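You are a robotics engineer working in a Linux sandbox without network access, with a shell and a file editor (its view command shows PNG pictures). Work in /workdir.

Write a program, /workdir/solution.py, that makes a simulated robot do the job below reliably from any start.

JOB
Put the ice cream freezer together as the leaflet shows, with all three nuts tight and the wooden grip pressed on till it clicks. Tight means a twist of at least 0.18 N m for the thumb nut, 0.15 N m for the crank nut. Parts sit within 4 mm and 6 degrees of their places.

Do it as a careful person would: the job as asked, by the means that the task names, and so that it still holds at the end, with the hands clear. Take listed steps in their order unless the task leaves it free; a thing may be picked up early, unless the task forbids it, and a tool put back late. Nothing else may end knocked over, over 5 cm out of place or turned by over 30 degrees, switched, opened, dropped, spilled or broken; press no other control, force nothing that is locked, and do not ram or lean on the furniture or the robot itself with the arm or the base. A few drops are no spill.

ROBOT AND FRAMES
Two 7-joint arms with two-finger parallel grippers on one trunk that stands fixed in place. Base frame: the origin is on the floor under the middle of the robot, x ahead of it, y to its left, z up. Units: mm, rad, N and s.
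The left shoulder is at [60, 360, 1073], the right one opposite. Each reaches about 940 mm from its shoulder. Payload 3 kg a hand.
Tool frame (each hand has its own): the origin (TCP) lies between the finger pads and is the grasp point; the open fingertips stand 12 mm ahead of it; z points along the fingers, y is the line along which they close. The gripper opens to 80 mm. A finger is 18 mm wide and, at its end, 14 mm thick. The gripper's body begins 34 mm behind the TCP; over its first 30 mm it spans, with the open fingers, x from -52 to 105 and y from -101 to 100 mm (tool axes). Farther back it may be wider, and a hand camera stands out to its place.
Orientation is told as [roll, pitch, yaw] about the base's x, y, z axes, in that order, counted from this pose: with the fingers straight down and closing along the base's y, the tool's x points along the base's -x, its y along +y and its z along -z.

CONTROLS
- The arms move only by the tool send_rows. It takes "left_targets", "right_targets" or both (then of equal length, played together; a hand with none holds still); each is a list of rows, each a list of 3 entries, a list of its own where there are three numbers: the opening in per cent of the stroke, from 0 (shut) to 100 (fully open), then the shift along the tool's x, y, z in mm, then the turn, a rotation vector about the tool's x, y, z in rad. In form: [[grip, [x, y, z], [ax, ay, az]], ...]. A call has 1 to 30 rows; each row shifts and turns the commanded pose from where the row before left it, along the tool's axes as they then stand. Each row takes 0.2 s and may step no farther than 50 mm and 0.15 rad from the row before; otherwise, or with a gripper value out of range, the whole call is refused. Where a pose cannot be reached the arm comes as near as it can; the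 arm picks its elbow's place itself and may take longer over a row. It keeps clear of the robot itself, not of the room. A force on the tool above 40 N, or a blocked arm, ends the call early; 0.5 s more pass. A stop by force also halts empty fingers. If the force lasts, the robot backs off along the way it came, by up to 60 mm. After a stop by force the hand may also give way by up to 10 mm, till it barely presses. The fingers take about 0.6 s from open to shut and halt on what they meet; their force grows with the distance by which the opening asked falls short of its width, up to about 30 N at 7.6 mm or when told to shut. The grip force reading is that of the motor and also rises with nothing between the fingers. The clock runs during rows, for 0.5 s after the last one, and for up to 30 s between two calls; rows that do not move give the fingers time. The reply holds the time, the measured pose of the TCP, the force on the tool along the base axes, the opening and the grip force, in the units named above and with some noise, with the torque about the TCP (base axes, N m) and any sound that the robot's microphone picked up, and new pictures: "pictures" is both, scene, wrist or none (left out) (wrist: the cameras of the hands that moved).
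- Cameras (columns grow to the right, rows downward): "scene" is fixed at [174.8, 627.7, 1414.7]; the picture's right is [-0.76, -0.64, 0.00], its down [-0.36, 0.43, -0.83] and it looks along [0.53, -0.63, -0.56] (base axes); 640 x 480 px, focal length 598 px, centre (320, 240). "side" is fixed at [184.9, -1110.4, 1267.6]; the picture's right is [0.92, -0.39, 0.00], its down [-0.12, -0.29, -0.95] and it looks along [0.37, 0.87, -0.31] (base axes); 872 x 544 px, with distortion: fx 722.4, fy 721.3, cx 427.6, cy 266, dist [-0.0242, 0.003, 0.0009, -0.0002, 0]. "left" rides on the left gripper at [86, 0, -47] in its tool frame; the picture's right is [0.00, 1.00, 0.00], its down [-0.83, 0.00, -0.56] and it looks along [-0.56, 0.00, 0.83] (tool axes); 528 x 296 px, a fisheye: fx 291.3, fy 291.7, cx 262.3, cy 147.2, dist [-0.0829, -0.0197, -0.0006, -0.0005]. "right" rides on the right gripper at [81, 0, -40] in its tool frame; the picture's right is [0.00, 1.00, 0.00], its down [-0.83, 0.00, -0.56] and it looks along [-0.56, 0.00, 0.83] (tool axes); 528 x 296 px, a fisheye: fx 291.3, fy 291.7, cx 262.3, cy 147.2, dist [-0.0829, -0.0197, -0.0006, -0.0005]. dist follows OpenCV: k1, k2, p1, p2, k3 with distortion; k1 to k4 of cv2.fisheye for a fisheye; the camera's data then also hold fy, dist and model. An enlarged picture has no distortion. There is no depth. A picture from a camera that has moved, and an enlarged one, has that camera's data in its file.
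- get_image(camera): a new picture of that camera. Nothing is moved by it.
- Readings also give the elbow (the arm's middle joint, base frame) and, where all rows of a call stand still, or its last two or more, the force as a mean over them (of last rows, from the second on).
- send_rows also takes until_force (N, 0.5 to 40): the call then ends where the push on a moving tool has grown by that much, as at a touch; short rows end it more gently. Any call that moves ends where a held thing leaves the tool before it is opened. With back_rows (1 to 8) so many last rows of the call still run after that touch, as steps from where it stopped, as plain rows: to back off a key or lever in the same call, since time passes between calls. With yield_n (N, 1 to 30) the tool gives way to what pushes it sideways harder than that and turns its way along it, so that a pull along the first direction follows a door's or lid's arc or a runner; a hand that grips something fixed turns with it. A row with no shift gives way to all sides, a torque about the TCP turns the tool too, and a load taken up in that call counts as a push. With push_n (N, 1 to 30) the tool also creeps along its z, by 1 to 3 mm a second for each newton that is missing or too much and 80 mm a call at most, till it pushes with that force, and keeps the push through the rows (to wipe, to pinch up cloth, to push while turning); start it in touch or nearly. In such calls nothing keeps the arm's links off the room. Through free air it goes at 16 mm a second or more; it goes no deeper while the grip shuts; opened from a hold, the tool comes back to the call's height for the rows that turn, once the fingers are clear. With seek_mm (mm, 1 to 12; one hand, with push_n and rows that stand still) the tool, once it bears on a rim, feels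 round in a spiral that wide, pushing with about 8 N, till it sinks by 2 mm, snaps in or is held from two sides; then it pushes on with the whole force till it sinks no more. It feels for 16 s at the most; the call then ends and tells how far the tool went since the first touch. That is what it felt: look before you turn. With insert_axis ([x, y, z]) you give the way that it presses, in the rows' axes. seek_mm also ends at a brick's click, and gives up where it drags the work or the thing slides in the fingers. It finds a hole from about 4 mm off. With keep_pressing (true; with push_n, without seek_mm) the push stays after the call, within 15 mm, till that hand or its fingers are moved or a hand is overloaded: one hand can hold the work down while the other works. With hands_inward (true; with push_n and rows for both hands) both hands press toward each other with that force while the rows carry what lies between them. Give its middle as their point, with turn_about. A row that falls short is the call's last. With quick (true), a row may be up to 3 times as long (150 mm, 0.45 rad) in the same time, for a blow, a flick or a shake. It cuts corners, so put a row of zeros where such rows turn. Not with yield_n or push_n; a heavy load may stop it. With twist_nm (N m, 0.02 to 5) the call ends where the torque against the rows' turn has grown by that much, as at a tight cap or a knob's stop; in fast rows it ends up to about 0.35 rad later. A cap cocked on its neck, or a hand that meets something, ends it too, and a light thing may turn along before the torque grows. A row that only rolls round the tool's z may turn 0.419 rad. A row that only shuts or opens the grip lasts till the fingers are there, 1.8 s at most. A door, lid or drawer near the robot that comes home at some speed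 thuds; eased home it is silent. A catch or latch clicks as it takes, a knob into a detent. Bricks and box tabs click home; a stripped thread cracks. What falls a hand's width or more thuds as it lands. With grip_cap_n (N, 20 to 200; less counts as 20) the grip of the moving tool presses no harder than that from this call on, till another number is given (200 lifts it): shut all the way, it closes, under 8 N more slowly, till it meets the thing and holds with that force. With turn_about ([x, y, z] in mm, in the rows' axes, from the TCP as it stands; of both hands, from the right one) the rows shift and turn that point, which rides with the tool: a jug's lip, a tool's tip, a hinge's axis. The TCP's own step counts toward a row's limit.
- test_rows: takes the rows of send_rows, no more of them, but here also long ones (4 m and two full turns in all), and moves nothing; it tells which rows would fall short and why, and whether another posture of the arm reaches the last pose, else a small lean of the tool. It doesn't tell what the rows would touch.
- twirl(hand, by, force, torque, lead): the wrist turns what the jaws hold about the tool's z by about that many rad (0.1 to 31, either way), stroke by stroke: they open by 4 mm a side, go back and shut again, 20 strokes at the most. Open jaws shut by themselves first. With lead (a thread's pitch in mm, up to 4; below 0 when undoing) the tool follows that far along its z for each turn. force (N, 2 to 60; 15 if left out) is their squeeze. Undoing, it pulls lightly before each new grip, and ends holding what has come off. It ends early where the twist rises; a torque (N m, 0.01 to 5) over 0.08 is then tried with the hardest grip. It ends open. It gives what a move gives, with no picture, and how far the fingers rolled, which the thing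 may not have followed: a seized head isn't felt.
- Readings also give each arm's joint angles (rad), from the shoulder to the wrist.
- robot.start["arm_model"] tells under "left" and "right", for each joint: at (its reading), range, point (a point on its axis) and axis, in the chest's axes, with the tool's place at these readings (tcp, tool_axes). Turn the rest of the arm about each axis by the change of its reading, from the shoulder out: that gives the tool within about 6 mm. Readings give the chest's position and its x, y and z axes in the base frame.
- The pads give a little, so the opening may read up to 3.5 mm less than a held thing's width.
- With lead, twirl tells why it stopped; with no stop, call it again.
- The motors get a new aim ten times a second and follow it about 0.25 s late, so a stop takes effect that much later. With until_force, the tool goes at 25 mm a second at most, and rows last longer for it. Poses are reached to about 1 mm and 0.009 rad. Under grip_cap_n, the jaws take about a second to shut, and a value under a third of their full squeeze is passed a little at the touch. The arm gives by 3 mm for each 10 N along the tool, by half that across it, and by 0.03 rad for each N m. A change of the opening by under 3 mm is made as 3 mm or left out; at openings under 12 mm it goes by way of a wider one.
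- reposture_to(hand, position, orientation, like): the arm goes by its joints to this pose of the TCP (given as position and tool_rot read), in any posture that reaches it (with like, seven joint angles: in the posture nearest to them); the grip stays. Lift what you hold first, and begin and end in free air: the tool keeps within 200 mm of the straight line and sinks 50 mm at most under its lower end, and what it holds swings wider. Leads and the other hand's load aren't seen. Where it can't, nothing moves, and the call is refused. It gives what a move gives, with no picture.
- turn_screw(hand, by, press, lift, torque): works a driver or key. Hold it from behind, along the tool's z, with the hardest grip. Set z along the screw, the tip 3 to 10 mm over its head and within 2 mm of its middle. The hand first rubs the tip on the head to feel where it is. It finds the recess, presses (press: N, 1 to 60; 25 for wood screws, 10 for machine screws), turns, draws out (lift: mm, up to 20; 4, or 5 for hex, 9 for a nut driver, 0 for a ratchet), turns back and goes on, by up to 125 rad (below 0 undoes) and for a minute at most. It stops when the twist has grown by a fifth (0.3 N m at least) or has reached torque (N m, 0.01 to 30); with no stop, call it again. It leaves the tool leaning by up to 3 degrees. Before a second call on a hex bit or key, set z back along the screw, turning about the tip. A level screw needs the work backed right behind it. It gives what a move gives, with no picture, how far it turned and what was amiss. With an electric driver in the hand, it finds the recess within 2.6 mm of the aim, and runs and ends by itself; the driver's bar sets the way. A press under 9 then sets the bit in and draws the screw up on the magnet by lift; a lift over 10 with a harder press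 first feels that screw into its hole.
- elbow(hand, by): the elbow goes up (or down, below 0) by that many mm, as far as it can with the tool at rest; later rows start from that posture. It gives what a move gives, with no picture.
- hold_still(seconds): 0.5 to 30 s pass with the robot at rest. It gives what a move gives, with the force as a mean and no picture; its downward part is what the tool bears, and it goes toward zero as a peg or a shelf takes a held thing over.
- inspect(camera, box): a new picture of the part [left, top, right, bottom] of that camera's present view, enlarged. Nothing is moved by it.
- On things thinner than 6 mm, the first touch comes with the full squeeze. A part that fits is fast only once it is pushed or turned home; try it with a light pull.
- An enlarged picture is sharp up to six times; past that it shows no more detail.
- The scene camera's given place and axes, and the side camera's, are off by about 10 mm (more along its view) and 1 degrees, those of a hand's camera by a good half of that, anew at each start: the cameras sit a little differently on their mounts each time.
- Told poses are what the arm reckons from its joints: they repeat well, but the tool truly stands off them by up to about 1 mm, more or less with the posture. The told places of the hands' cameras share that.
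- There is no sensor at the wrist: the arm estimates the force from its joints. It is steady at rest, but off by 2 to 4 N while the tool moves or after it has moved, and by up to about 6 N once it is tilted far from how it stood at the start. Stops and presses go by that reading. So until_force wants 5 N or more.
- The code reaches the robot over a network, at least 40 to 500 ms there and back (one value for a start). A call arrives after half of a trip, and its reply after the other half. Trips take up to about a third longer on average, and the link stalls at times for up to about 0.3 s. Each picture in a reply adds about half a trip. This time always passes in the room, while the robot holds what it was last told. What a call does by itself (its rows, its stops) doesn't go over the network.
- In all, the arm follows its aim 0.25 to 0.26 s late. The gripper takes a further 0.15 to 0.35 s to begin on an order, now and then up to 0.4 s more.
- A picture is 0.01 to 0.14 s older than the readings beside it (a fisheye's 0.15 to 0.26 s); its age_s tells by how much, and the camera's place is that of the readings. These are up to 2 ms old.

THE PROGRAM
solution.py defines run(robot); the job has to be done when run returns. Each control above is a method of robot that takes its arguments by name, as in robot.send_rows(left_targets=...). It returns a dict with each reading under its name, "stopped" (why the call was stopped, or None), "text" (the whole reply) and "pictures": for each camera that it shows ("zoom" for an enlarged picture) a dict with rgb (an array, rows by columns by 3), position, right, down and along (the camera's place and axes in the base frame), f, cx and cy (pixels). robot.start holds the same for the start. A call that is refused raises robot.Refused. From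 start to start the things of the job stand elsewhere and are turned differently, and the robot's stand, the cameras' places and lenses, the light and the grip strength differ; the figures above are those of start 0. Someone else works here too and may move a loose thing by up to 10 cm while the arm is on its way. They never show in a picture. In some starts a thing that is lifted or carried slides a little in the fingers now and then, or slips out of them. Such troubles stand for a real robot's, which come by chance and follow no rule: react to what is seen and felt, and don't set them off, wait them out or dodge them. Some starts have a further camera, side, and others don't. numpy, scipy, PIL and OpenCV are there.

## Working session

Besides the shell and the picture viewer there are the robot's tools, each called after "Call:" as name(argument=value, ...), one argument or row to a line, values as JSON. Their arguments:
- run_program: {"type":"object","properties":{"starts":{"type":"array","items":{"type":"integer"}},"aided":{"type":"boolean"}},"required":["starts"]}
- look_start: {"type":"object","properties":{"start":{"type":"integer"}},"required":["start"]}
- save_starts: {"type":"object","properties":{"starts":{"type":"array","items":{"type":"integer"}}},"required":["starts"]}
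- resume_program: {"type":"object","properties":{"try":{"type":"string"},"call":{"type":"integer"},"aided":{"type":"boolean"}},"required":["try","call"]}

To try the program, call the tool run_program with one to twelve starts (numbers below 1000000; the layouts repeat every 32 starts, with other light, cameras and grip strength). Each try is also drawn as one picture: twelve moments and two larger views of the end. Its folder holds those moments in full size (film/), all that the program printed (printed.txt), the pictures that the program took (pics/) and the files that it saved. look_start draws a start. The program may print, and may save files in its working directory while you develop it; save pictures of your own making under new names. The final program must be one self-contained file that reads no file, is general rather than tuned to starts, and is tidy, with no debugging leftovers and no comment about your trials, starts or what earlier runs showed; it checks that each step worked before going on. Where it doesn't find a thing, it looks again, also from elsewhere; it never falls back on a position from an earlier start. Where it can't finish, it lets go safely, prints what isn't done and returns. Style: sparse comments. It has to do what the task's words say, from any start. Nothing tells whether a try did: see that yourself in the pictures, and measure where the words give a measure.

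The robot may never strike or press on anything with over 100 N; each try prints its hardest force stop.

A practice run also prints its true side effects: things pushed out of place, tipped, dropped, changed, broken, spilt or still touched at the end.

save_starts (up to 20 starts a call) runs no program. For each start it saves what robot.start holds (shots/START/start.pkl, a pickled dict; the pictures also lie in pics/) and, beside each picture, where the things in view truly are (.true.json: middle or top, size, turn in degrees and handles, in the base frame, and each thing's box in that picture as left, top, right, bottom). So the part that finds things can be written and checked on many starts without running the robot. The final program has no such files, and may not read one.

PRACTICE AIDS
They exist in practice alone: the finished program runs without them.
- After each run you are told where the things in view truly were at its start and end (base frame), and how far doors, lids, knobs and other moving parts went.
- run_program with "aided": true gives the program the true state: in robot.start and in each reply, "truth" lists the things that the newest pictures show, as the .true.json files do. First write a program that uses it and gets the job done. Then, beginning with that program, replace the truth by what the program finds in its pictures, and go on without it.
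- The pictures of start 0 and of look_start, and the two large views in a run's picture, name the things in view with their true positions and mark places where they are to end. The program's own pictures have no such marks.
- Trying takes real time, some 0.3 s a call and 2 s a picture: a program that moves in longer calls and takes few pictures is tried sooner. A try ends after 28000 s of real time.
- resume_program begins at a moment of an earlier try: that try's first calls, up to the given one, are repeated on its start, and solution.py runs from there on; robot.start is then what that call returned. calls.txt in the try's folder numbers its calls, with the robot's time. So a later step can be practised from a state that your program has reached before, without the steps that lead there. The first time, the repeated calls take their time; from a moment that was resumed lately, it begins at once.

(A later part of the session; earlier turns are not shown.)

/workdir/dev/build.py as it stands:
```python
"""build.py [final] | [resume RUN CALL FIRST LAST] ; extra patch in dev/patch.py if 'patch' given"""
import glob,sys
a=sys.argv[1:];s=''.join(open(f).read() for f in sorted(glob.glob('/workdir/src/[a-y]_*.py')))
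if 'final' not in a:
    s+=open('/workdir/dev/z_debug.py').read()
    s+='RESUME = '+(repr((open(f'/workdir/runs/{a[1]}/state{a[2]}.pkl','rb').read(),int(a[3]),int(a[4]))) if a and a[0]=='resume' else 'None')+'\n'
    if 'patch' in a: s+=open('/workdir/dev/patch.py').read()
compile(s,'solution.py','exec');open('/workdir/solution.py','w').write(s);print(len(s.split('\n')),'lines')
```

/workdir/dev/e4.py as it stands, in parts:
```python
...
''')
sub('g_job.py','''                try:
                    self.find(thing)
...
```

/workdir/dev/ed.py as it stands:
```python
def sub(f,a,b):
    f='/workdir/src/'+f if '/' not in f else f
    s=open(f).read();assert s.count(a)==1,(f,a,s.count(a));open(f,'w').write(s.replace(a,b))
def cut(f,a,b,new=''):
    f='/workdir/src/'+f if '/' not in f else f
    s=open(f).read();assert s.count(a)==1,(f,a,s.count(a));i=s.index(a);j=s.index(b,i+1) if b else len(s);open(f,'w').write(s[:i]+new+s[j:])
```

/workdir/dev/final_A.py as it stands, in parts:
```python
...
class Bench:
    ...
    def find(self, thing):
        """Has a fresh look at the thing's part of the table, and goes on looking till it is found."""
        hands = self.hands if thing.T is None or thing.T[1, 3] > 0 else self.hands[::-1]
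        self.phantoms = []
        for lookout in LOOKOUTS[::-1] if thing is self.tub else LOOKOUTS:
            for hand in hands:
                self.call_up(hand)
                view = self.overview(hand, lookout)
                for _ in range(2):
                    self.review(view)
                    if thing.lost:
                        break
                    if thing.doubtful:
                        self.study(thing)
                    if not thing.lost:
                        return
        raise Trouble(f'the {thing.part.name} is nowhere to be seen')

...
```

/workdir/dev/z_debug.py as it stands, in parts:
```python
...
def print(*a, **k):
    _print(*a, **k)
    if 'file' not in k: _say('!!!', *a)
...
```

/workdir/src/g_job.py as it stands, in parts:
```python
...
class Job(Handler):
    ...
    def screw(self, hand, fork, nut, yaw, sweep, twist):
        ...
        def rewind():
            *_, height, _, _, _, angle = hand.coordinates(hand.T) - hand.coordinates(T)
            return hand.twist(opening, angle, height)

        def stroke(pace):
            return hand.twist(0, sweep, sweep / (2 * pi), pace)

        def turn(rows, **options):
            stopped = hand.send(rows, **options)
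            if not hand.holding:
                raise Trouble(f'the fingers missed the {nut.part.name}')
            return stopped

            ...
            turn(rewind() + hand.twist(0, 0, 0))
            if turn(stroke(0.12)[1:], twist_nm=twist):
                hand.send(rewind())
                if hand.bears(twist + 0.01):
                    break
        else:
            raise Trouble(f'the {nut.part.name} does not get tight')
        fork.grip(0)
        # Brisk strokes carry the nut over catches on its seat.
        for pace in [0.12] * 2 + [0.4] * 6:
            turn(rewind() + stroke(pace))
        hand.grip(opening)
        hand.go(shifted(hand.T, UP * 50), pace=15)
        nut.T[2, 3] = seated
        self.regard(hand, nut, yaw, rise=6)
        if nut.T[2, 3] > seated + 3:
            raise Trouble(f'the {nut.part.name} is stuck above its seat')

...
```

Call:
run_program(
  starts=[161,163,164,165,166,167,172,174,175,176,179,180],
)

```text
start 161: the program ran to its end; ended at 1496 s after 719 calls; force stops 0; side effects: none; picture: runs/049_start161/film.png
truly, at the start (base frame, mm): freezer tub middle [797.0, 20.0, 820.0], turned -96.0 degrees; cream can middle [821.0, 234.0, 799.0], turned -83.0 degrees; dasher middle [709.0, 221.0, 831.0], turned -83.0 degrees; can lid middle [822.0, 373.0, 754.0], turned -94.0 degrees; bridge middle [818.0, -289.0, 761.0], turned -82.0 degrees; crank arm middle [720.0, -238.0, 759.0], turned -78.0 degrees; thumb nut middle [597.0, -130.0, 748.0], turned -18.0 degrees; thumb nut middle [662.0, -159.0, 748.0], turned -26.0 degrees; crank nut middle [615.0, -288.0, 748.0], turned 2.0 degrees; wooden grip middle [749.0, -322.0, 762.0], turned -2.0 degrees
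truly, at the end (base frame, mm): freezer tub middle [659.0, 27.0, 820.0], turned -80.0 degrees; cream can middle [660.0, 27.0, 819.0], turned -117.0 degrees; dasher middle [661.0, 28.0, 854.0], turned -148.0 degrees; can lid middle [660.0, 28.0, 884.0], turned -130.0 degrees; bridge middle [659.0, 27.0, 896.0], turned 100.0 degrees; crank arm middle [629.0, 3.0, 937.0], turned -142.0 degrees; thumb nut middle [641.0, 128.0, 890.0], turned -79.0 degrees; thumb nut middle [678.0, -73.0, 890.0], turned -124.0 degrees; crank nut middle [660.0, 28.0, 938.0], turned 173.0 degrees; wooden grip middle [597.0, -22.0, 952.0], turned 35.0 degrees

start 163: the program ran to its end; ended at 1655 s after 731 calls; force stops 0; side effects: none; picture: runs/049_start163/film.png
truly, at the start (base frame, mm): freezer tub middle [816.0, 35.0, 820.0], turned -95.0 degrees; cream can middle [842.0, 259.0, 799.0], turned -96.0 degrees; dasher middle [631.0, 144.0, 831.0], turned -51.0 degrees; can lid middle [807.0, 396.0, 754.0], turned -112.0 degrees; bridge middle [856.0, -276.0, 761.0], turned -79.0 degrees; crank arm middle [770.0, -254.0, 759.0], turned -115.0 degrees; thumb nut middle [640.0, -146.0, 748.0], turned 27.0 degrees; thumb nut middle [575.0, -121.0, 748.0], turned -10.0 degrees; crank nut middle [650.0, -223.0, 748.0], turned 37.0 degrees; wooden grip middle [643.0, -290.0, 762.0], turned -12.0 degrees
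truly, at the end (base frame, mm): freezer tub middle [690.0, 18.0, 820.0], turned -79.0 degrees; cream can middle [691.0, 18.0, 819.0], turned -84.0 degrees; dasher middle [692.0, 19.0, 854.0], turned 34.0 degrees; can lid middle [691.0, 19.0, 884.0], turned -145.0 degrees; bridge middle [690.0, 18.0, 896.0], turned -78.0 degrees; crank arm middle [661.0, -7.0, 937.0], turned -140.0 degrees; thumb nut middle [670.0, 118.0, 890.0], turned 57.0 degrees; thumb nut middle [710.0, -82.0, 890.0], turned -168.0 degrees; crank nut middle [691.0, 18.0, 938.0], turned -50.0 degrees; wooden grip middle [630.0, -33.0, 952.0], turned 13.0 degrees

start 164: the program ran to its end; ended at 1425 s after 686 calls; force stops 0; side effects: none; picture: runs/049_start164/film.png
truly, at the start (base frame, mm): freezer tub middle [744.0, 31.0, 820.0], turned -85.0 degrees; cream can middle [886.0, 270.0, 799.0], turned -84.0 degrees; dasher middle [683.0, 218.0, 831.0], turned -78.0 degrees; can lid middle [720.0, 369.0, 754.0], turned -99.0 degrees; bridge middle [857.0, -296.0, 761.0], turned -116.0 degrees; crank arm middle [698.0, -224.0, 759.0], turned -106.0 degrees; thumb nut middle [674.0, -126.0, 748.0], turned -11.0 degrees; thumb nut middle [616.0, -171.0, 748.0], turned -21.0 degrees; crank nut middle [614.0, -324.0, 748.0], turned 29.0 degrees; wooden grip middle [737.0, -317.0, 762.0], turned 14.0 degrees
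truly, at the end (base frame, mm): freezer tub middle [661.0, 27.0, 820.0], turned -77.0 degrees; cream can middle [662.0, 28.0, 819.0], turned -70.0 degrees; dasher middle [662.0, 28.0, 854.0], turned -145.0 degrees; can lid middle [661.0, 27.0, 884.0], turned -130.0 degrees; bridge middle [661.0, 27.0, 896.0], turned -77.0 degrees; crank arm middle [632.0, 2.0, 937.0], turned -139.0 degrees; thumb nut middle [683.0, -73.0, 890.0], turned -122.0 degrees; thumb nut middle [638.0, 126.0, 890.0], turned -122.0 degrees; crank nut middle [662.0, 27.0, 938.0], turned -139.0 degrees; wooden grip middle [601.0, -25.0, 952.0], turned 41.0 degrees

start 165: the program ran to its end; ended at 1592 s after 743 calls; force stops 0; side effects: none; picture: runs/049_start165/film.png
truly, at the start (base frame, mm): freezer tub middle [781.0, 19.0, 820.0], turned -101.0 degrees; cream can middle [857.0, 270.0, 799.0], turned -102.0 degrees; dasher middle [614.0, 174.0, 831.0], turned -98.0 degrees; can lid middle [842.0, 410.0, 754.0], turned -98.0 degrees; bridge middle [849.0, -250.0, 761.0], turned -97.0 degrees; crank arm middle [715.0, -189.0, 759.0], turned -106.0 degrees; thumb nut middle [605.0, -177.0, 748.0], turned -31.0 degrees; thumb nut middle [676.0, -302.0, 748.0], turned 30.0 degrees; crank nut middle [574.0, -271.0, 748.0], turned -15.0 degrees; wooden grip middle [630.0, -356.0, 762.0], turned -14.0 degrees
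truly, at the end (base frame, mm): freezer tub middle [680.0, 0.0, 820.0], turned -84.0 degrees; cream can middle [680.0, 1.0, 819.0], turned -96.0 degrees; dasher middle [681.0, 1.0, 854.0], turned -62.0 degrees; can lid middle [681.0, 1.0, 884.0], turned -108.0 degrees; bridge middle [680.0, 1.0, 896.0], turned -84.0 degrees; crank arm middle [648.0, -21.0, 937.0], turned -146.0 degrees; thumb nut middle [669.0, 101.0, 890.0], turned 11.0 degrees; thumb nut middle [691.0, -101.0, 890.0], turned -75.0 degrees; crank nut middle [681.0, 1.0, 938.0], turned 169.0 degrees; wooden grip middle [615.0, -44.0, 952.0], turned 19.0 degrees
While mounting the thumb nut: the thumb nut is not where it was expected.

start 166: the program ran to its end; ended at 2314 s after 998 calls; force stops 0; side effects: none; picture: runs/049_start166/film.png
truly, at the start (base frame, mm): freezer tub middle [803.0, 5.0, 820.0], turned -83.0 degrees; cream can middle [802.0, 240.0, 799.0], turned -98.0 degrees; dasher middle [648.0, 167.0, 831.0], turned -91.0 degrees; can lid middle [721.0, 396.0, 754.0], turned -67.0 degrees; bridge middle [839.0, -300.0, 761.0], turned -90.0 degrees; crank arm middle [686.0, -244.0, 759.0], turned -75.0 degrees; thumb nut middle [587.0, -72.0, 748.0], turned 14.0 degrees; thumb nut middle [602.0, -201.0, 748.0], turned 26.0 degrees; crank nut middle [623.0, -332.0, 748.0], turned 27.0 degrees; wooden grip middle [763.0, -390.0, 762.0], turned 12.0 degrees
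truly, at the end (base frame, mm): freezer tub middle [679.0, -20.0, 820.0], turned -83.0 degrees; cream can middle [680.0, -19.0, 819.0], turned -121.0 degrees; dasher middle [678.0, -20.0, 854.0], turned -60.0 degrees; can lid middle [679.0, -20.0, 884.0], turned -178.0 degrees; bridge middle [679.0, -20.0, 896.0], turned -83.0 degrees; crank arm middle [647.0, -44.0, 937.0], turned -143.0 degrees; thumb nut middle [667.0, 81.0, 890.0], turned 52.0 degrees; thumb nut middle [690.0, -121.0, 890.0], turned 10.0 degrees; crank nut middle [678.0, -20.0, 938.0], turned -151.0 degrees; wooden grip middle [614.0, -68.0, 953.0], turned 17.0 degrees
While drawing the tub within reach: the crank arm slipped out of the fingers.
While tightening the crank nut: stopped in row 11 (left hand): the held thing left the tool; the commanded pose is now the measured one.
While tightening the crank nut: stopped in row 11 (left hand): the held thing left the tool; the commanded pose is now the measured one.
While tightening the crank nut: stopped in row 12 (left hand): the held thing left the tool; the commanded pose is now the measured one.
While tightening the crank nut: stopped in row 11 (left hand): the held thing left the tool; the commanded pose is now the measured one.
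While tightening the crank nut: stopped in row 12 (left hand): the held thing left the tool; the commanded pose is now the measured one.

start 167: the program ran to its end; ended at 1817 s after 843 calls; force stops 0; side effects: none; picture: runs/049_start167/film.png
truly, at the start (base frame, mm): freezer tub middle [787.0, -1.0, 820.0], turned -88.0 degrees; cream can middle [825.0, 201.0, 799.0], turned -92.0 degrees; dasher middle [678.0, 262.0, 831.0], turned -88.0 degrees; can lid middle [790.0, 360.0, 754.0], turned -105.0 degrees; bridge middle [846.0, -260.0, 761.0], turned -97.0 degrees; crank arm middle [724.0, -248.0, 759.0], turned -106.0 degrees; thumb nut middle [718.0, -160.0, 748.0], turned -13.0 degrees; thumb nut middle [616.0, -181.0, 748.0], turned -27.0 degrees; crank nut middle [652.0, -314.0, 748.0], turned -8.0 degrees; wooden grip middle [657.0, -364.0, 762.0], turned 6.0 degrees
truly, at the end (base frame, mm): freezer tub middle [661.0, 19.0, 820.0], turned -80.0 degrees; cream can middle [661.0, 20.0, 819.0], turned -98.0 degrees; dasher middle [662.0, 20.0, 854.0], turned -148.0 degrees; can lid middle [662.0, 20.0, 884.0], turned -139.0 degrees; bridge middle [661.0, 20.0, 896.0], turned -79.0 degrees; crank arm middle [630.0, -4.0, 937.0], turned -142.0 degrees; thumb nut middle [679.0, -81.0, 890.0], turned 62.0 degrees; thumb nut middle [642.0, 120.0, 890.0], turned -120.0 degrees; crank nut middle [661.0, 20.0, 938.0], turned -7.0 degrees; wooden grip middle [598.0, -30.0, 952.0], turned 30.0 degrees
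While mounting the thumb nut: the thumb nut is not where it was expected.
While mounting the thumb nut: the thumb nut slipped out of the fingers.
While mounting the thumb nut: the thumb nut slipped out of the fingers.

start 172: the program ran to its end; ended at 2159 s after 875 calls; force stops 0; side effects: none; picture: runs/049_start172/film.png
truly, at the start (base frame, mm): freezer tub middle [824.0, 10.0, 820.0], turned -101.0 degrees; cream can middle [829.0, 202.0, 799.0], turned -98.0 degrees; dasher middle [637.0, 181.0, 831.0], turned -88.0 degrees; can lid middle [834.0, 336.0, 754.0], turned -99.0 degrees; bridge middle [826.0, -255.0, 761.0], turned -85.0 degrees; crank arm middle [755.0, -200.0, 759.0], turned -76.0 degrees; thumb nut middle [617.0, -101.0, 748.0], turned 20.0 degrees; thumb nut middle [639.0, -229.0, 748.0], turned -13.0 degrees; crank nut middle [591.0, -267.0, 748.0], turned 0.0 degrees; wooden grip middle [735.0, -312.0, 762.0], turned 7.0 degrees
truly, at the end (base frame, mm): freezer tub middle [654.0, 5.0, 820.0], turned -81.0 degrees; cream can middle [655.0, 6.0, 819.0], turned -99.0 degrees; dasher middle [653.0, 5.0, 854.0], turned -58.0 degrees; can lid middle [654.0, 6.0, 884.0], turned -86.0 degrees; bridge middle [654.0, 5.0, 896.0], turned -81.0 degrees; crank arm middle [623.0, -20.0, 937.0], turned -141.0 degrees; thumb nut middle [638.0, 106.0, 890.0], turned 99.0 degrees; thumb nut middle [670.0, -95.0, 890.0], turned 9.0 degrees; crank nut middle [653.0, 5.0, 938.0], turned 153.0 degrees; wooden grip middle [592.0, -45.0, 953.0], turned 15.0 degrees
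While mounting the can: the can slipped out of the fingers.
While mounting the thumb nut: the thumb nut slipped out of the fingers.
While tightening the crank nut: stopped in row 11 (left hand): the held thing left the tool; the commanded pose is now the measured one.
While tightening the crank nut: stopped in row 8 (left hand): the held thing left the tool; the commanded pose is now the measured one.

start 174: the program ran to its end; ended at 1645 s after 781 calls; force stops 0; side effects: none; picture: runs/049_start174/film.png
truly, at the start (base frame, mm): freezer tub middle [783.0, 9.0, 820.0], turned -89.0 degrees; cream can middle [839.0, 220.0, 799.0], turned -87.0 degrees; dasher middle [647.0, 210.0, 831.0], turned -99.0 degrees; can lid middle [665.0, 336.0, 754.0], turned -105.0 degrees; bridge middle [947.0, -247.0, 761.0], turned -59.0 degrees; crank arm middle [786.0, -261.0, 759.0], turned -75.0 degrees; thumb nut middle [660.0, -164.0, 748.0], turned 39.0 degrees; thumb nut middle [584.0, -127.0, 748.0], turned -11.0 degrees; crank nut middle [715.0, -169.0, 748.0], turned -38.0 degrees; wooden grip middle [638.0, -325.0, 762.0], turned -28.0 degrees
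truly, at the end (base frame, mm): freezer tub middle [692.0, 19.0, 820.0], turned -74.0 degrees; cream can middle [694.0, 19.0, 819.0], turned -20.0 degrees; dasher middle [693.0, 19.0, 854.0], turned -49.0 degrees; can lid middle [693.0, 19.0, 884.0], turned -107.0 degrees; bridge middle [693.0, 18.0, 896.0], turned -73.0 degrees; crank arm middle [666.0, -10.0, 937.0], turned -133.0 degrees; thumb nut middle [721.0, -79.0, 890.0], turned 14.0 degrees; thumb nut middle [664.0, 116.0, 890.0], turned 20.0 degrees; crank nut middle [693.0, 19.0, 938.0], turned 137.0 degrees; wooden grip middle [638.0, -40.0, 952.0], turned 2.0 degrees
While mounting the can: the can is not where it was expected.

start 175: the program ran to its end; ended at 1577 s after 757 calls; force stops 0; side effects: none; picture: runs/049_start175/film.png
truly, at the start (base frame, mm): freezer tub middle [772.0, 28.0, 820.0], turned -79.0 degrees; cream can middle [845.0, 242.0, 799.0], turned -108.0 degrees; dasher middle [607.0, 152.0, 831.0], turned -83.0 degrees; can lid middle [620.0, 371.0, 754.0], turned -80.0 degrees; bridge middle [918.0, -258.0, 761.0], turned -55.0 degrees; crank arm middle [711.0, -216.0, 759.0], turned -100.0 degrees; thumb nut middle [580.0, -62.0, 748.0], turned -19.0 degrees; thumb nut middle [577.0, -165.0, 748.0], turned 15.0 degrees; crank nut middle [652.0, -357.0, 748.0], turned 9.0 degrees; wooden grip middle [803.0, -365.0, 762.0], turned -19.0 degrees
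truly, at the end (base frame, mm): freezer tub middle [701.0, -10.0, 820.0], turned -69.0 degrees; cream can middle [702.0, -10.0, 819.0], turned -88.0 degrees; dasher middle [702.0, -9.0, 854.0], turned -136.0 degrees; can lid middle [702.0, -10.0, 884.0], turned -62.0 degrees; bridge middle [701.0, -10.0, 896.0], turned -69.0 degrees; crank arm middle [676.0, -40.0, 937.0], turned -130.0 degrees; thumb nut middle [737.0, -106.0, 890.0], turned 26.0 degrees; thumb nut middle [665.0, 85.0, 890.0], turned -24.0 degrees; crank nut middle [702.0, -10.0, 938.0], turned -175.0 degrees; wooden grip middle [650.0, -71.0, 952.0], turned 15.0 degrees

start 176: the program ran to its end; ended at 3648 s after 1381 calls; force stops 0; side effects: ic lock on the floor; picture: runs/049_start176/film.png
truly, at the start (base frame, mm): freezer tub middle [816.0, 3.0, 820.0], turned -93.0 degrees; cream can middle [858.0, 278.0, 799.0], turned -62.0 degrees; dasher middle [652.0, 148.0, 831.0], turned -78.0 degrees; can lid middle [715.0, 389.0, 754.0], turned -73.0 degrees; bridge middle [817.0, -264.0, 761.0], turned -74.0 degrees; crank arm middle [691.0, -247.0, 759.0], turned -100.0 degrees; thumb nut middle [653.0, -42.0, 748.0], turned -8.0 degrees; thumb nut middle [592.0, -164.0, 748.0], turned 30.0 degrees; crank nut middle [620.0, -319.0, 748.0], turned 20.0 degrees; wooden grip middle [720.0, -341.0, 762.0], turned 21.0 degrees
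truly, at the end (base frame, mm): freezer tub middle [685.0, -215.0, 820.0], turned -75.0 degrees; cream can middle [683.0, -216.0, 819.0], turned -47.0 degrees; dasher middle [684.0, -216.0, 854.0], turned -45.0 degrees; can lid middle [684.0, -216.0, 884.0], turned -102.0 degrees; bridge middle [685.0, -215.0, 896.0], turned -75.0 degrees; crank arm middle [655.0, -244.0, 933.0], turned -135.0 degrees; thumb nut middle [711.0, -313.0, 890.0], turned 15.0 degrees; thumb nut middle [658.0, -117.0, 890.0], turned -30.0 degrees; crank nut middle [795.0, -267.0, 8.0], turned 164.0 degrees; wooden grip middle [720.0, -341.0, 762.0], turned 21.0 degrees
While drawing the tub within reach: the thumb nut slipped out of the fingers.
While drawing the tub within reach: the thumb nut is not where it was expected.
While mounting the crank nut: the crank nut slipped out of the fingers.
While mounting the crank nut: the crank nut is nowhere to be seen.
While mounting the crank nut: something has come into the tub's way.
While mounting the crank nut: something has come into the tub's way.
While mounting the crank nut: something has come into the tub's way.
While mounting the crank nut: something has come into the tub's way.
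While mounting the crank nut: the crank nut is nowhere to be seen.
While mounting the crank nut: the crank nut is nowhere to be seen.
While mounting the crank nut: there is no room to take the wooden grip.
While mounting the crank nut: there is no room to take the wooden grip.
While mounting the crank nut: there is no room to take the wooden grip.
While mounting the crank nut: there is no room to take the wooden grip.
Not done: mounting the crank nut, tightening the crank nut, mounting the wooden grip, pressing the wooden grip on, setting the crank as shown

start 179: the program ran to its end; ended at 2104 s after 889 calls; force stops 0; side effects: none; picture: runs/049_start179/film.png
truly, at the start (base frame, mm): freezer tub middle [757.0, 21.0, 820.0], turned -102.0 degrees; cream can middle [844.0, 277.0, 799.0], turned -79.0 degrees; dasher middle [697.0, 254.0, 831.0], turned -104.0 degrees; can lid middle [677.0, 373.0, 754.0], turned -71.0 degrees; bridge middle [940.0, -268.0, 761.0], turned -64.0 degrees; crank arm middle [723.0, -246.0, 759.0], turned -103.0 degrees; thumb nut middle [677.0, -146.0, 748.0], turned -37.0 degrees; thumb nut middle [653.0, -203.0, 748.0], turned 19.0 degrees; crank nut middle [616.0, -326.0, 748.0], turned -5.0 degrees; wooden grip middle [596.0, -260.0, 762.0], turned 10.0 degrees
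truly, at the end (base frame, mm): freezer tub middle [661.0, 25.0, 820.0], turned -86.0 degrees; cream can middle [662.0, 25.0, 819.0], turned -32.0 degrees; dasher middle [663.0, 25.0, 854.0], turned -150.0 degrees; can lid middle [662.0, 25.0, 884.0], turned -98.0 degrees; bridge middle [661.0, 24.0, 896.0], turned -86.0 degrees; crank arm middle [631.0, 1.0, 937.0], turned -144.0 degrees; thumb nut middle [654.0, 126.0, 890.0], turned 143.0 degrees; thumb nut middle [669.0, -77.0, 890.0], turned -36.0 degrees; crank nut middle [662.0, 24.0, 938.0], turned 147.0 degrees; wooden grip middle [598.0, -23.0, 952.0], turned 32.0 degrees
While drawing the tub within reach: the thumb nut slipped out of the fingers.
While drawing the tub within reach: the thumb nut slipped out of the fingers.
While mounting the crank arm: the crank arm slipped out of the fingers.

start 180: the program ran to its end; ended at 1471 s after 707 calls; force stops 0; side effects: none; picture: runs/049_start180/film.png
truly, at the start (base frame, mm): freezer tub middle [773.0, 28.0, 820.0], turned -93.0 degrees; cream can middle [930.0, 228.0, 799.0], turned -85.0 degrees; dasher middle [770.0, 290.0, 831.0], turned -65.0 degrees; can lid middle [630.0, 386.0, 754.0], turned -62.0 degrees; bridge middle [893.0, -242.0, 761.0], turned -122.0 degrees; crank arm middle [731.0, -179.0, 759.0], turned -64.0 degrees; thumb nut middle [626.0, -114.0, 748.0], turned -21.0 degrees; thumb nut middle [623.0, -199.0, 748.0], turned -18.0 degrees; crank nut middle [622.0, -273.0, 748.0], turned -37.0 degrees; wooden grip middle [830.0, -384.0, 762.0], turned -13.0 degrees
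truly, at the end (base frame, mm): freezer tub middle [663.0, 47.0, 820.0], turned -76.0 degrees; cream can middle [664.0, 48.0, 819.0], turned -23.0 degrees; dasher middle [664.0, 47.0, 854.0], turned -54.0 degrees; can lid middle [664.0, 47.0, 884.0], turned -92.0 degrees; bridge middle [663.0, 47.0, 896.0], turned -76.0 degrees; crank arm middle [635.0, 21.0, 937.0], turned -138.0 degrees; thumb nut middle [687.0, -52.0, 890.0], turned -29.0 degrees; thumb nut middle [639.0, 146.0, 890.0], turned -68.0 degrees; crank nut middle [664.0, 47.0, 938.0], turned 177.0 degrees; wooden grip middle [605.0, -7.0, 952.0], turned 12.0 degrees
```

```bash
cd /workdir/runs; ls 049_start166 | head; grep -n "left the tool" 049_start166/calls.txt | cut -c1-260 | head; grep -c "" 049_start166/calls.txt; for s in 161 163 164 165 166 167 172 174 175 176 179 180; do echo $s $(grep -o -i "crack\|snap\|thud\|click" 049_start$s/calls.txt | sort | uniq -c | tr '\n' ' '); done; tail -5 049_start161/calls.txt | cut -c1-300
```

```text
calls.txt
film
film.png
pics
printed.txt
solution.py
998
161
163
164
165
166
167
172
174
175
176
179
180
715 1485.7 s send_rows
716 1486.8 s hold_still
717 1487.0 s inspect
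718 1491.4 s elbow
719 1495.7 s send_rows
```

View /workdir/runs/049_start176/film.png

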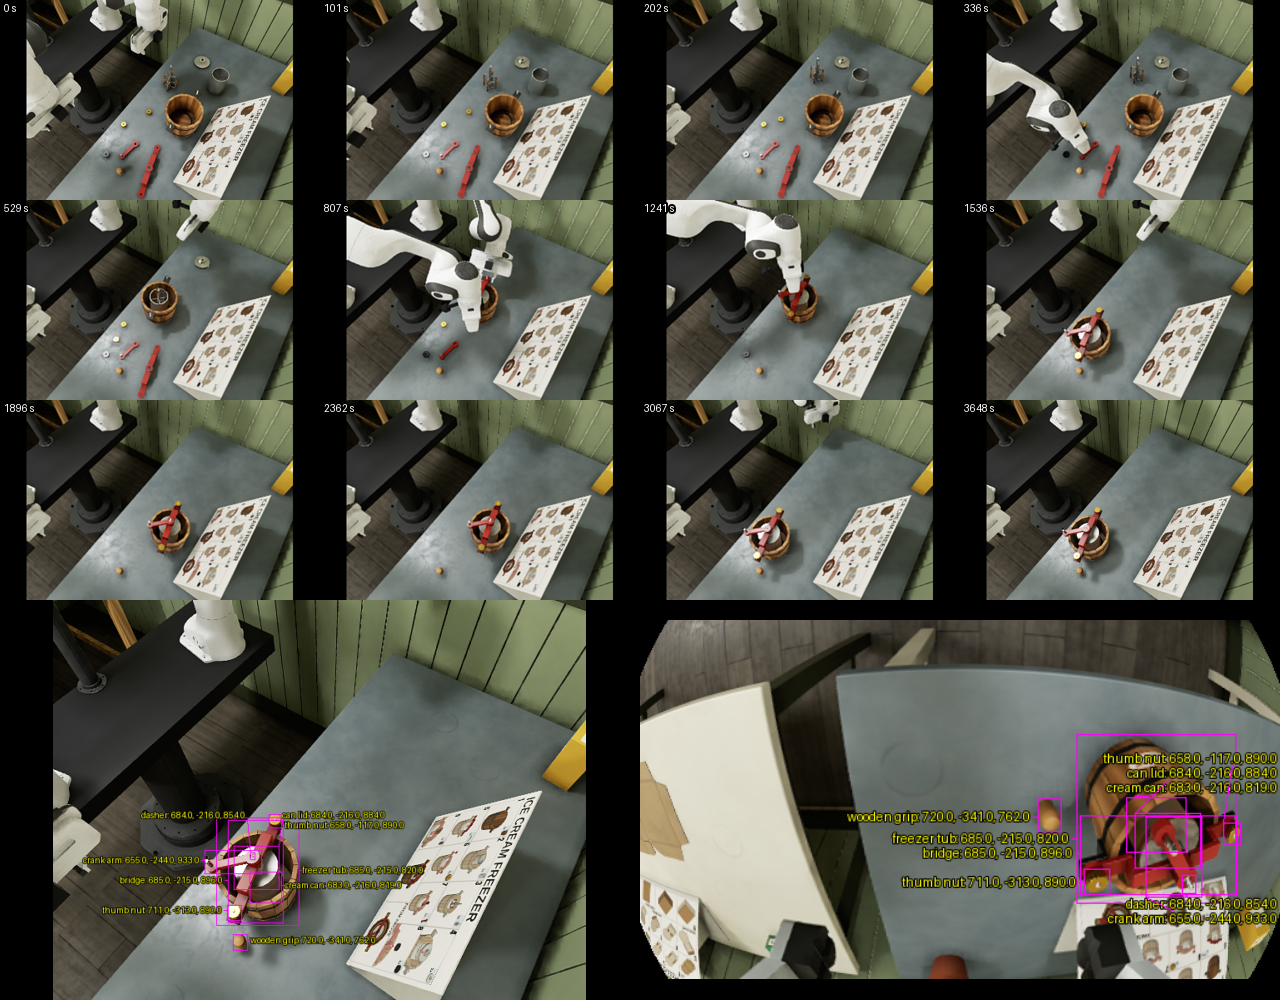

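```bash
cd /workdir/runs; for s in 161 163 164 165 166 167 172 174 175 176 179 180; do echo $s $(stat -c %y 049_start$s/solution.py | cut -c12-19) $(stat -c %y 049_start$s/film.png | cut -c12-19) $(ls -t --time-style=+%T -l 049_start$s/pics | sed -n '2p;$p' | awk '{print $6}' | tr '\n' ' '); done; ls 047_start128; for s in 047_start128 047_start130; do grep -n -i "snap" $s/log.txt | cut -c1-200; done; nproc
```

```text
161 09:49:42 00:00:00 00:00:00 00:00:00
163 09:49:40 00:00:00 00:00:00 00:00:00
164 09:50:46 00:00:00 00:00:00 00:00:00
165 09:49:43 00:00:00 00:00:00 00:00:00
166 09:50:47 00:00:00 00:00:00 00:00:00
167 09:50:46 00:00:00 00:00:00 00:00:00
172 09:50:10 00:00:00 00:00:00 00:00:00
174 09:50:13 00:00:00 00:00:00 00:00:00
175 09:50:37 00:00:00 00:00:00 00:00:00
176 09:49:42 00:00:00 00:00:00 00:00:00
179 09:50:14 00:00:00 00:00:00 00:00:00
180 09:50:13 00:00:00 00:00:00 00:00:00
calls.txt
film
film.png
fit001.jpg
fit002.jpg
fit003.jpg
fit004.jpg
fit005.jpg
fit006.jpg
fit007.jpg
fit008.jpg
fit009.jpg
fit010.jpg
fit011.jpg
fit012.jpg
fit013.jpg
fit014.jpg
fit015.jpg
fit016.jpg
fit017.jpg
fit018.jpg
fit019.jpg
fit020.jpg
fit021.jpg
fit022.jpg
fit023.jpg
fit024.jpg
fit025.jpg
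fit026.jpg
fit027.jpg
fit028.jpg
fit029.jpg
fit030.jpg
fit031.jpg
fit032.jpg
fit033.jpg
fit034.jpg
fit035.jpg
fit036.jpg
fit037.jpg
fit038.jpg
fit039.jpg
fit040.jpg
fit041.jpg
fit042.jpg
fit043.jpg
fit044.jpg
fit045.jpg
fit046.jpg
fit047.jpg
fit048.jpg
fit049.jpg
fit050.jpg
fit051.jpg
fit052.jpg
fit053.jpg
fit054.jpg
fit055.jpg
fit056.jpg
fit057.jpg
fit058.jpg
fit059.jpg
fit060.jpg
fit061.jpg
fit062.jpg
fit063.jpg
fit064.jpg
fit065.jpg
fit066.jpg
fit067.jpg
fit068.jpg
fit069.jpg
fit070.jpg
fit071.jpg
fit072.jpg
fit073.jpg
fit074.jpg
fit075.jpg
fit076.jpg
fit077.jpg
fit078.jpg
fit079.jpg
fit080.jpg
fit081.jpg
fit082.jpg
fit083.jpg
fit084.jpg
fit085.jpg
fit086.jpg
fit087.jpg
fit088.jpg
fit089.jpg
fit090.jpg
fit091.jpg
fit092.jpg
fit093.jpg
fit094.jpg
fit095.jpg
fit096.jpg
fit097.jpg
fit098.jpg
fit099.jpg
fit100.jpg
fit101.jpg
fit102.jpg
fit103.jpg
fit104.jpg
fit105.jpg
fit106.jpg
fit107.jpg
fit108.jpg
fit109.jpg
fit110.jpg
fit111.jpg
fit112.jpg
fit113.jpg
fit114.jpg
fit115.jpg
fit116.jpg
fit117.jpg
log.txt
pics
printed.txt
solution.py
state0.pkl
state119.pkl
state194.pkl
state238.pkl
state282.pkl
state30.pkl
state318.pkl
state382.pkl
state553.pkl
state616.pkl
state655.pkl
state693.pkl
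state770.pkl
state79.pkl
state808.pkl
state830.pkl
297:1803 c827    HEARD snap
298:1807 c830   pressed snap
206:1406 c667    HEARD snap
207:1413 c672   pressed snap
2
```

```bash
cd /workdir/runs; for s in 161 164 166 172 179; do echo == $s; tail -62 049_start$s/calls.txt | awk '{printf "%s:%.0f:%s ", $1, $2, substr($4,1,4)}'; echo; done
```

```text
== 161
658:1406:send 659:1408:send 660:1409:send 661:1409:send 662:1411:send 663:1416:send 664:1417:hold 665:1417:insp 666:1417:insp 667:1419:send 668:1420:hold 669:1420:insp 670:1420:insp 671:1422:send 672:1423:send 673:1424:send 674:1425:send 675:1426:send 676:1428:send 677:1429:send 678:1430:send 679:1431:send 680:1432:hold 681:1433:insp 682:1434:send 683:1435:hold 684:1436:insp 685:1439:send 686:1440:hold 687:1440:insp 688:1441:send 689:1442:hold 690:1443:insp 691:1445:send 692:1446:send 693:1446:send 694:1447:send 695:1448:send 696:1449:send 697:1451:send 698:1452:send 699:1454:send 700:1455:send 701:1457:send 702:1458:send 703:1460:send 704:1461:send 705:1462:send 706:1464:elbo 707:1468:send 708:1472:send 709:1473:hold 710:1473:insp 711:1478:send 712:1483:send 713:1484:hold 714:1485:insp 715:1486:send 716:1487:hold 717:1487:insp 718:1491:elbo 719:1496:send 
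== 164
625:1336:send 626:1338:send 627:1339:send 628:1340:send 629:1341:send 630:1346:send 631:1347:send 632:1348:hold 633:1348:insp 634:1348:insp 635:1350:send 636:1351:hold 637:1351:insp 638:1351:insp 639:1353:send 640:1354:send 641:1355:send 642:1356:send 643:1356:send 644:1359:send 645:1360:send 646:1361:send 647:1362:send 648:1364:hold 649:1364:insp 650:1365:send 651:1366:hold 652:1366:insp 653:1369:send 654:1371:hold 655:1371:insp 656:1372:send 657:1373:hold 658:1373:insp 659:1375:send 660:1376:send 661:1376:send 662:1377:send 663:1378:send 664:1379:send 665:1381:send 666:1382:send 667:1384:send 668:1385:send 669:1386:send 670:1388:send 671:1389:send 672:1391:send 673:1392:send 674:1394:elbo 675:1398:send 676:1402:send 677:1403:hold 678:1403:insp 679:1408:send 680:1413:send 681:1414:hold 682:1414:insp 683:1415:send 684:1416:hold 685:1416:insp 686:1424:send 
== 166
937:2222:insp 938:2222:insp 939:2225:send 940:2226:send 941:2227:send 942:2228:send 943:2228:send 944:2231:send 945:2232:send 946:2234:send 947:2235:send 948:2236:hold 949:2236:insp 950:2238:send 951:2239:hold 952:2239:insp 953:2242:send 954:2243:hold 955:2243:insp 956:2244:send 957:2246:hold 958:2246:insp 959:2248:send 960:2249:send 961:2250:send 962:2251:send 963:2252:send 964:2253:send 965:2255:send 966:2256:send 967:2258:send 968:2259:send 969:2261:send 970:2262:send 971:2264:send 972:2266:send 973:2267:send 974:2272:send 975:2273:hold 976:2273:insp 977:2279:send 978:2280:hold 979:2280:insp 980:2282:send 981:2283:hold 982:2283:insp 983:2288:send 984:2289:send 985:2290:send 986:2292:send 987:2294:send 988:2296:send 989:2297:send 990:2298:send 991:2300:send 992:2301:hold 993:2302:insp 994:2303:send 995:2304:hold 996:2304:insp 997:2310:elbo 998:2314:send 
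== 172
814:2048:insp 815:2051:send 816:2052:send 817:2053:send 818:2054:send 819:2055:send 820:2058:send 821:2059:send 822:2061:send 823:2062:send 824:2064:hold 825:2064:insp 826:2066:send 827:2068:hold 828:2068:insp 829:2070:send 830:2072:hold 831:2072:insp 832:2074:send 833:2075:hold 834:2076:insp 835:2078:send 836:2079:send 837:2080:send 838:2081:send 839:2082:send 840:2084:send 841:2086:send 842:2088:send 843:2089:send 844:2091:send 845:2093:send 846:2094:send 847:2096:send 848:2098:send 849:2100:send 850:2101:elbo 851:2105:send 852:2110:send 853:2111:hold 854:2112:insp 855:2117:send 856:2122:send 857:2124:hold 858:2124:insp 859:2126:send 860:2127:hold 861:2127:insp 862:2133:send 863:2135:send 864:2137:send 865:2139:send 866:2140:send 867:2142:send 868:2144:send 869:2145:hold 870:2145:insp 871:2147:send 872:2148:hold 873:2149:insp 874:2154:elbo 875:2158:send 
== 179
828:2003:send 829:2004:send 830:2005:send 831:2006:send 832:2007:send 833:2009:send 834:2014:send 835:2015:hold 836:2015:insp 837:2016:insp 838:2017:send 839:2018:hold 840:2019:insp 841:2019:insp 842:2022:send 843:2023:send 844:2024:send 845:2025:send 846:2026:send 847:2028:send 848:2029:send 849:2031:send 850:2032:send 851:2034:hold 852:2034:insp 853:2036:send 854:2037:hold 855:2037:insp 856:2041:send 857:2042:hold 858:2043:insp 859:2044:send 860:2045:hold 861:2046:insp 862:2048:send 863:2049:send 864:2050:send 865:2051:send 866:2052:send 867:2053:send 868:2055:send 869:2056:send 870:2058:send 871:2060:send 872:2061:send 873:2063:send 874:2065:send 875:2067:send 876:2068:send 877:2070:elbo 878:2074:send 879:2079:send 880:2080:hold 881:2081:insp 882:2086:send 883:2091:send 884:2092:hold 885:2093:insp 886:2094:send 887:2096:hold 888:2096:insp 889:2104:send 
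```

View /workdir/runs/049_start166/film.png

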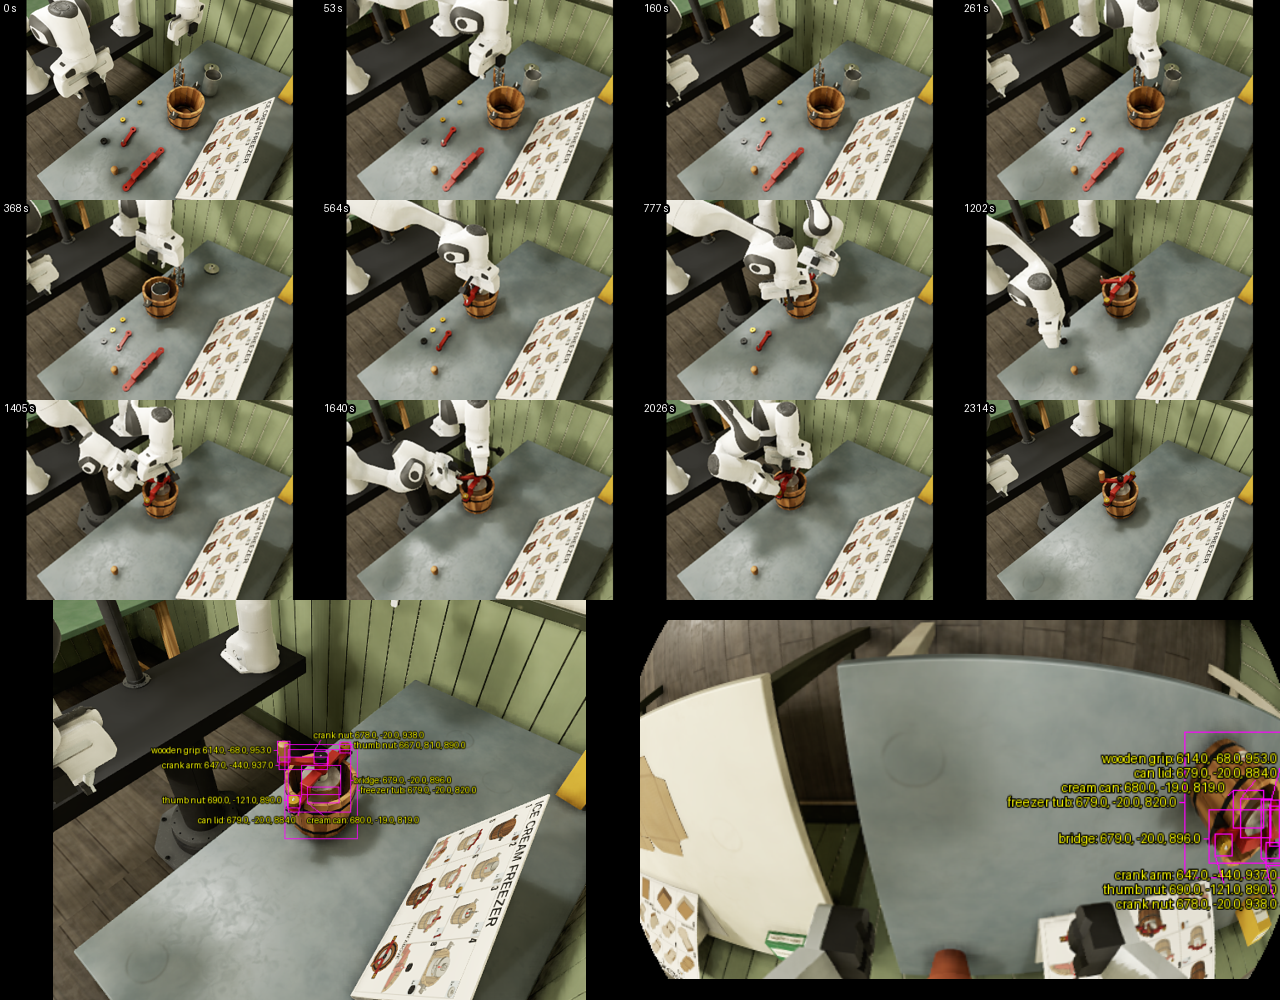

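```bash
cd /workdir/dev; python3 - <<'E'
from ed import *
sub('g_job.py',"""        # Brisk strokes carry the nut over catches on its seat.
        for pace in [0.12] * 2 + [0.4] * 6:
            turn(rewind() + stroke(pace))
""","""        for _ in range(2):
            turn(rewind() + stroke(0.12))
        # Brisk strokes carry the nut over catches on its seat; they end early where the fingers jump on it.
        with suppress(Trouble):
            for _ in range(6):
                turn(rewind() + stroke(0.4))
""")
E
python3 build.py final; cd ..; awk 'length>120' solution.py | wc -l; diff solution.py dev/final_A.py; cp solution.py dev/final_B.py; python3 -c "import solution; print('ok')"; rm -rf __pycache__
cd runs; for s in 047_start128 047_start130 047_start141; do c=$(grep "pressed snap" $s/log.txt | awk '{print substr($2,2)}'); echo $s; sed -n "$((c-17)),$((c))p" $s/calls.txt | awk '{printf "%s:%.0f:%s ", $1, $2, substr($4,1,4)}'; echo; done
```

```text
1806 lines
0
1688,1693c1688,1690
<         for _ in range(2):
<             turn(rewind() + stroke(0.12))
<         # Brisk strokes carry the nut over catches on its seat; they end early where the fingers jump on it.
<         with suppress(Trouble):
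<             for _ in range(6):
<                 turn(rewind() + stroke(0.4))
---
>         # Brisk strokes carry the nut over catches on its seat.
>         for pace in [0.12] * 2 + [0.4] * 6:
>             turn(rewind() + stroke(pace))
ok
047_start128
813:1787:hold 814:1787:insp 815:1789:send 816:1790:send 817:1791:send 818:1791:send 819:1792:send 820:1794:send 821:1795:send 822:1796:send 823:1798:send 824:1799:send 825:1800:send 826:1802:send 827:1803:send 828:1805:send 829:1806:send 830:1807:send 
047_start130
655:1392:hold 656:1392:insp 657:1394:send 658:1395:send 659:1396:send 660:1396:send 661:1397:send 662:1399:send 663:1400:send 664:1401:send 665:1403:send 666:1404:send 667:1406:send 668:1407:send 669:1409:send 670:1410:send 671:1412:send 672:1413:send 
047_start141
712:1398:send 713:1399:hold 714:1399:insp 715:1401:send 716:1402:send 717:1403:send 718:1404:send 719:1405:send 720:1406:send 721:1407:send 722:1409:send 723:1410:send 724:1412:send 725:1413:send 726:1414:send 727:1416:send 728:1417:send 729:1418:send 
```

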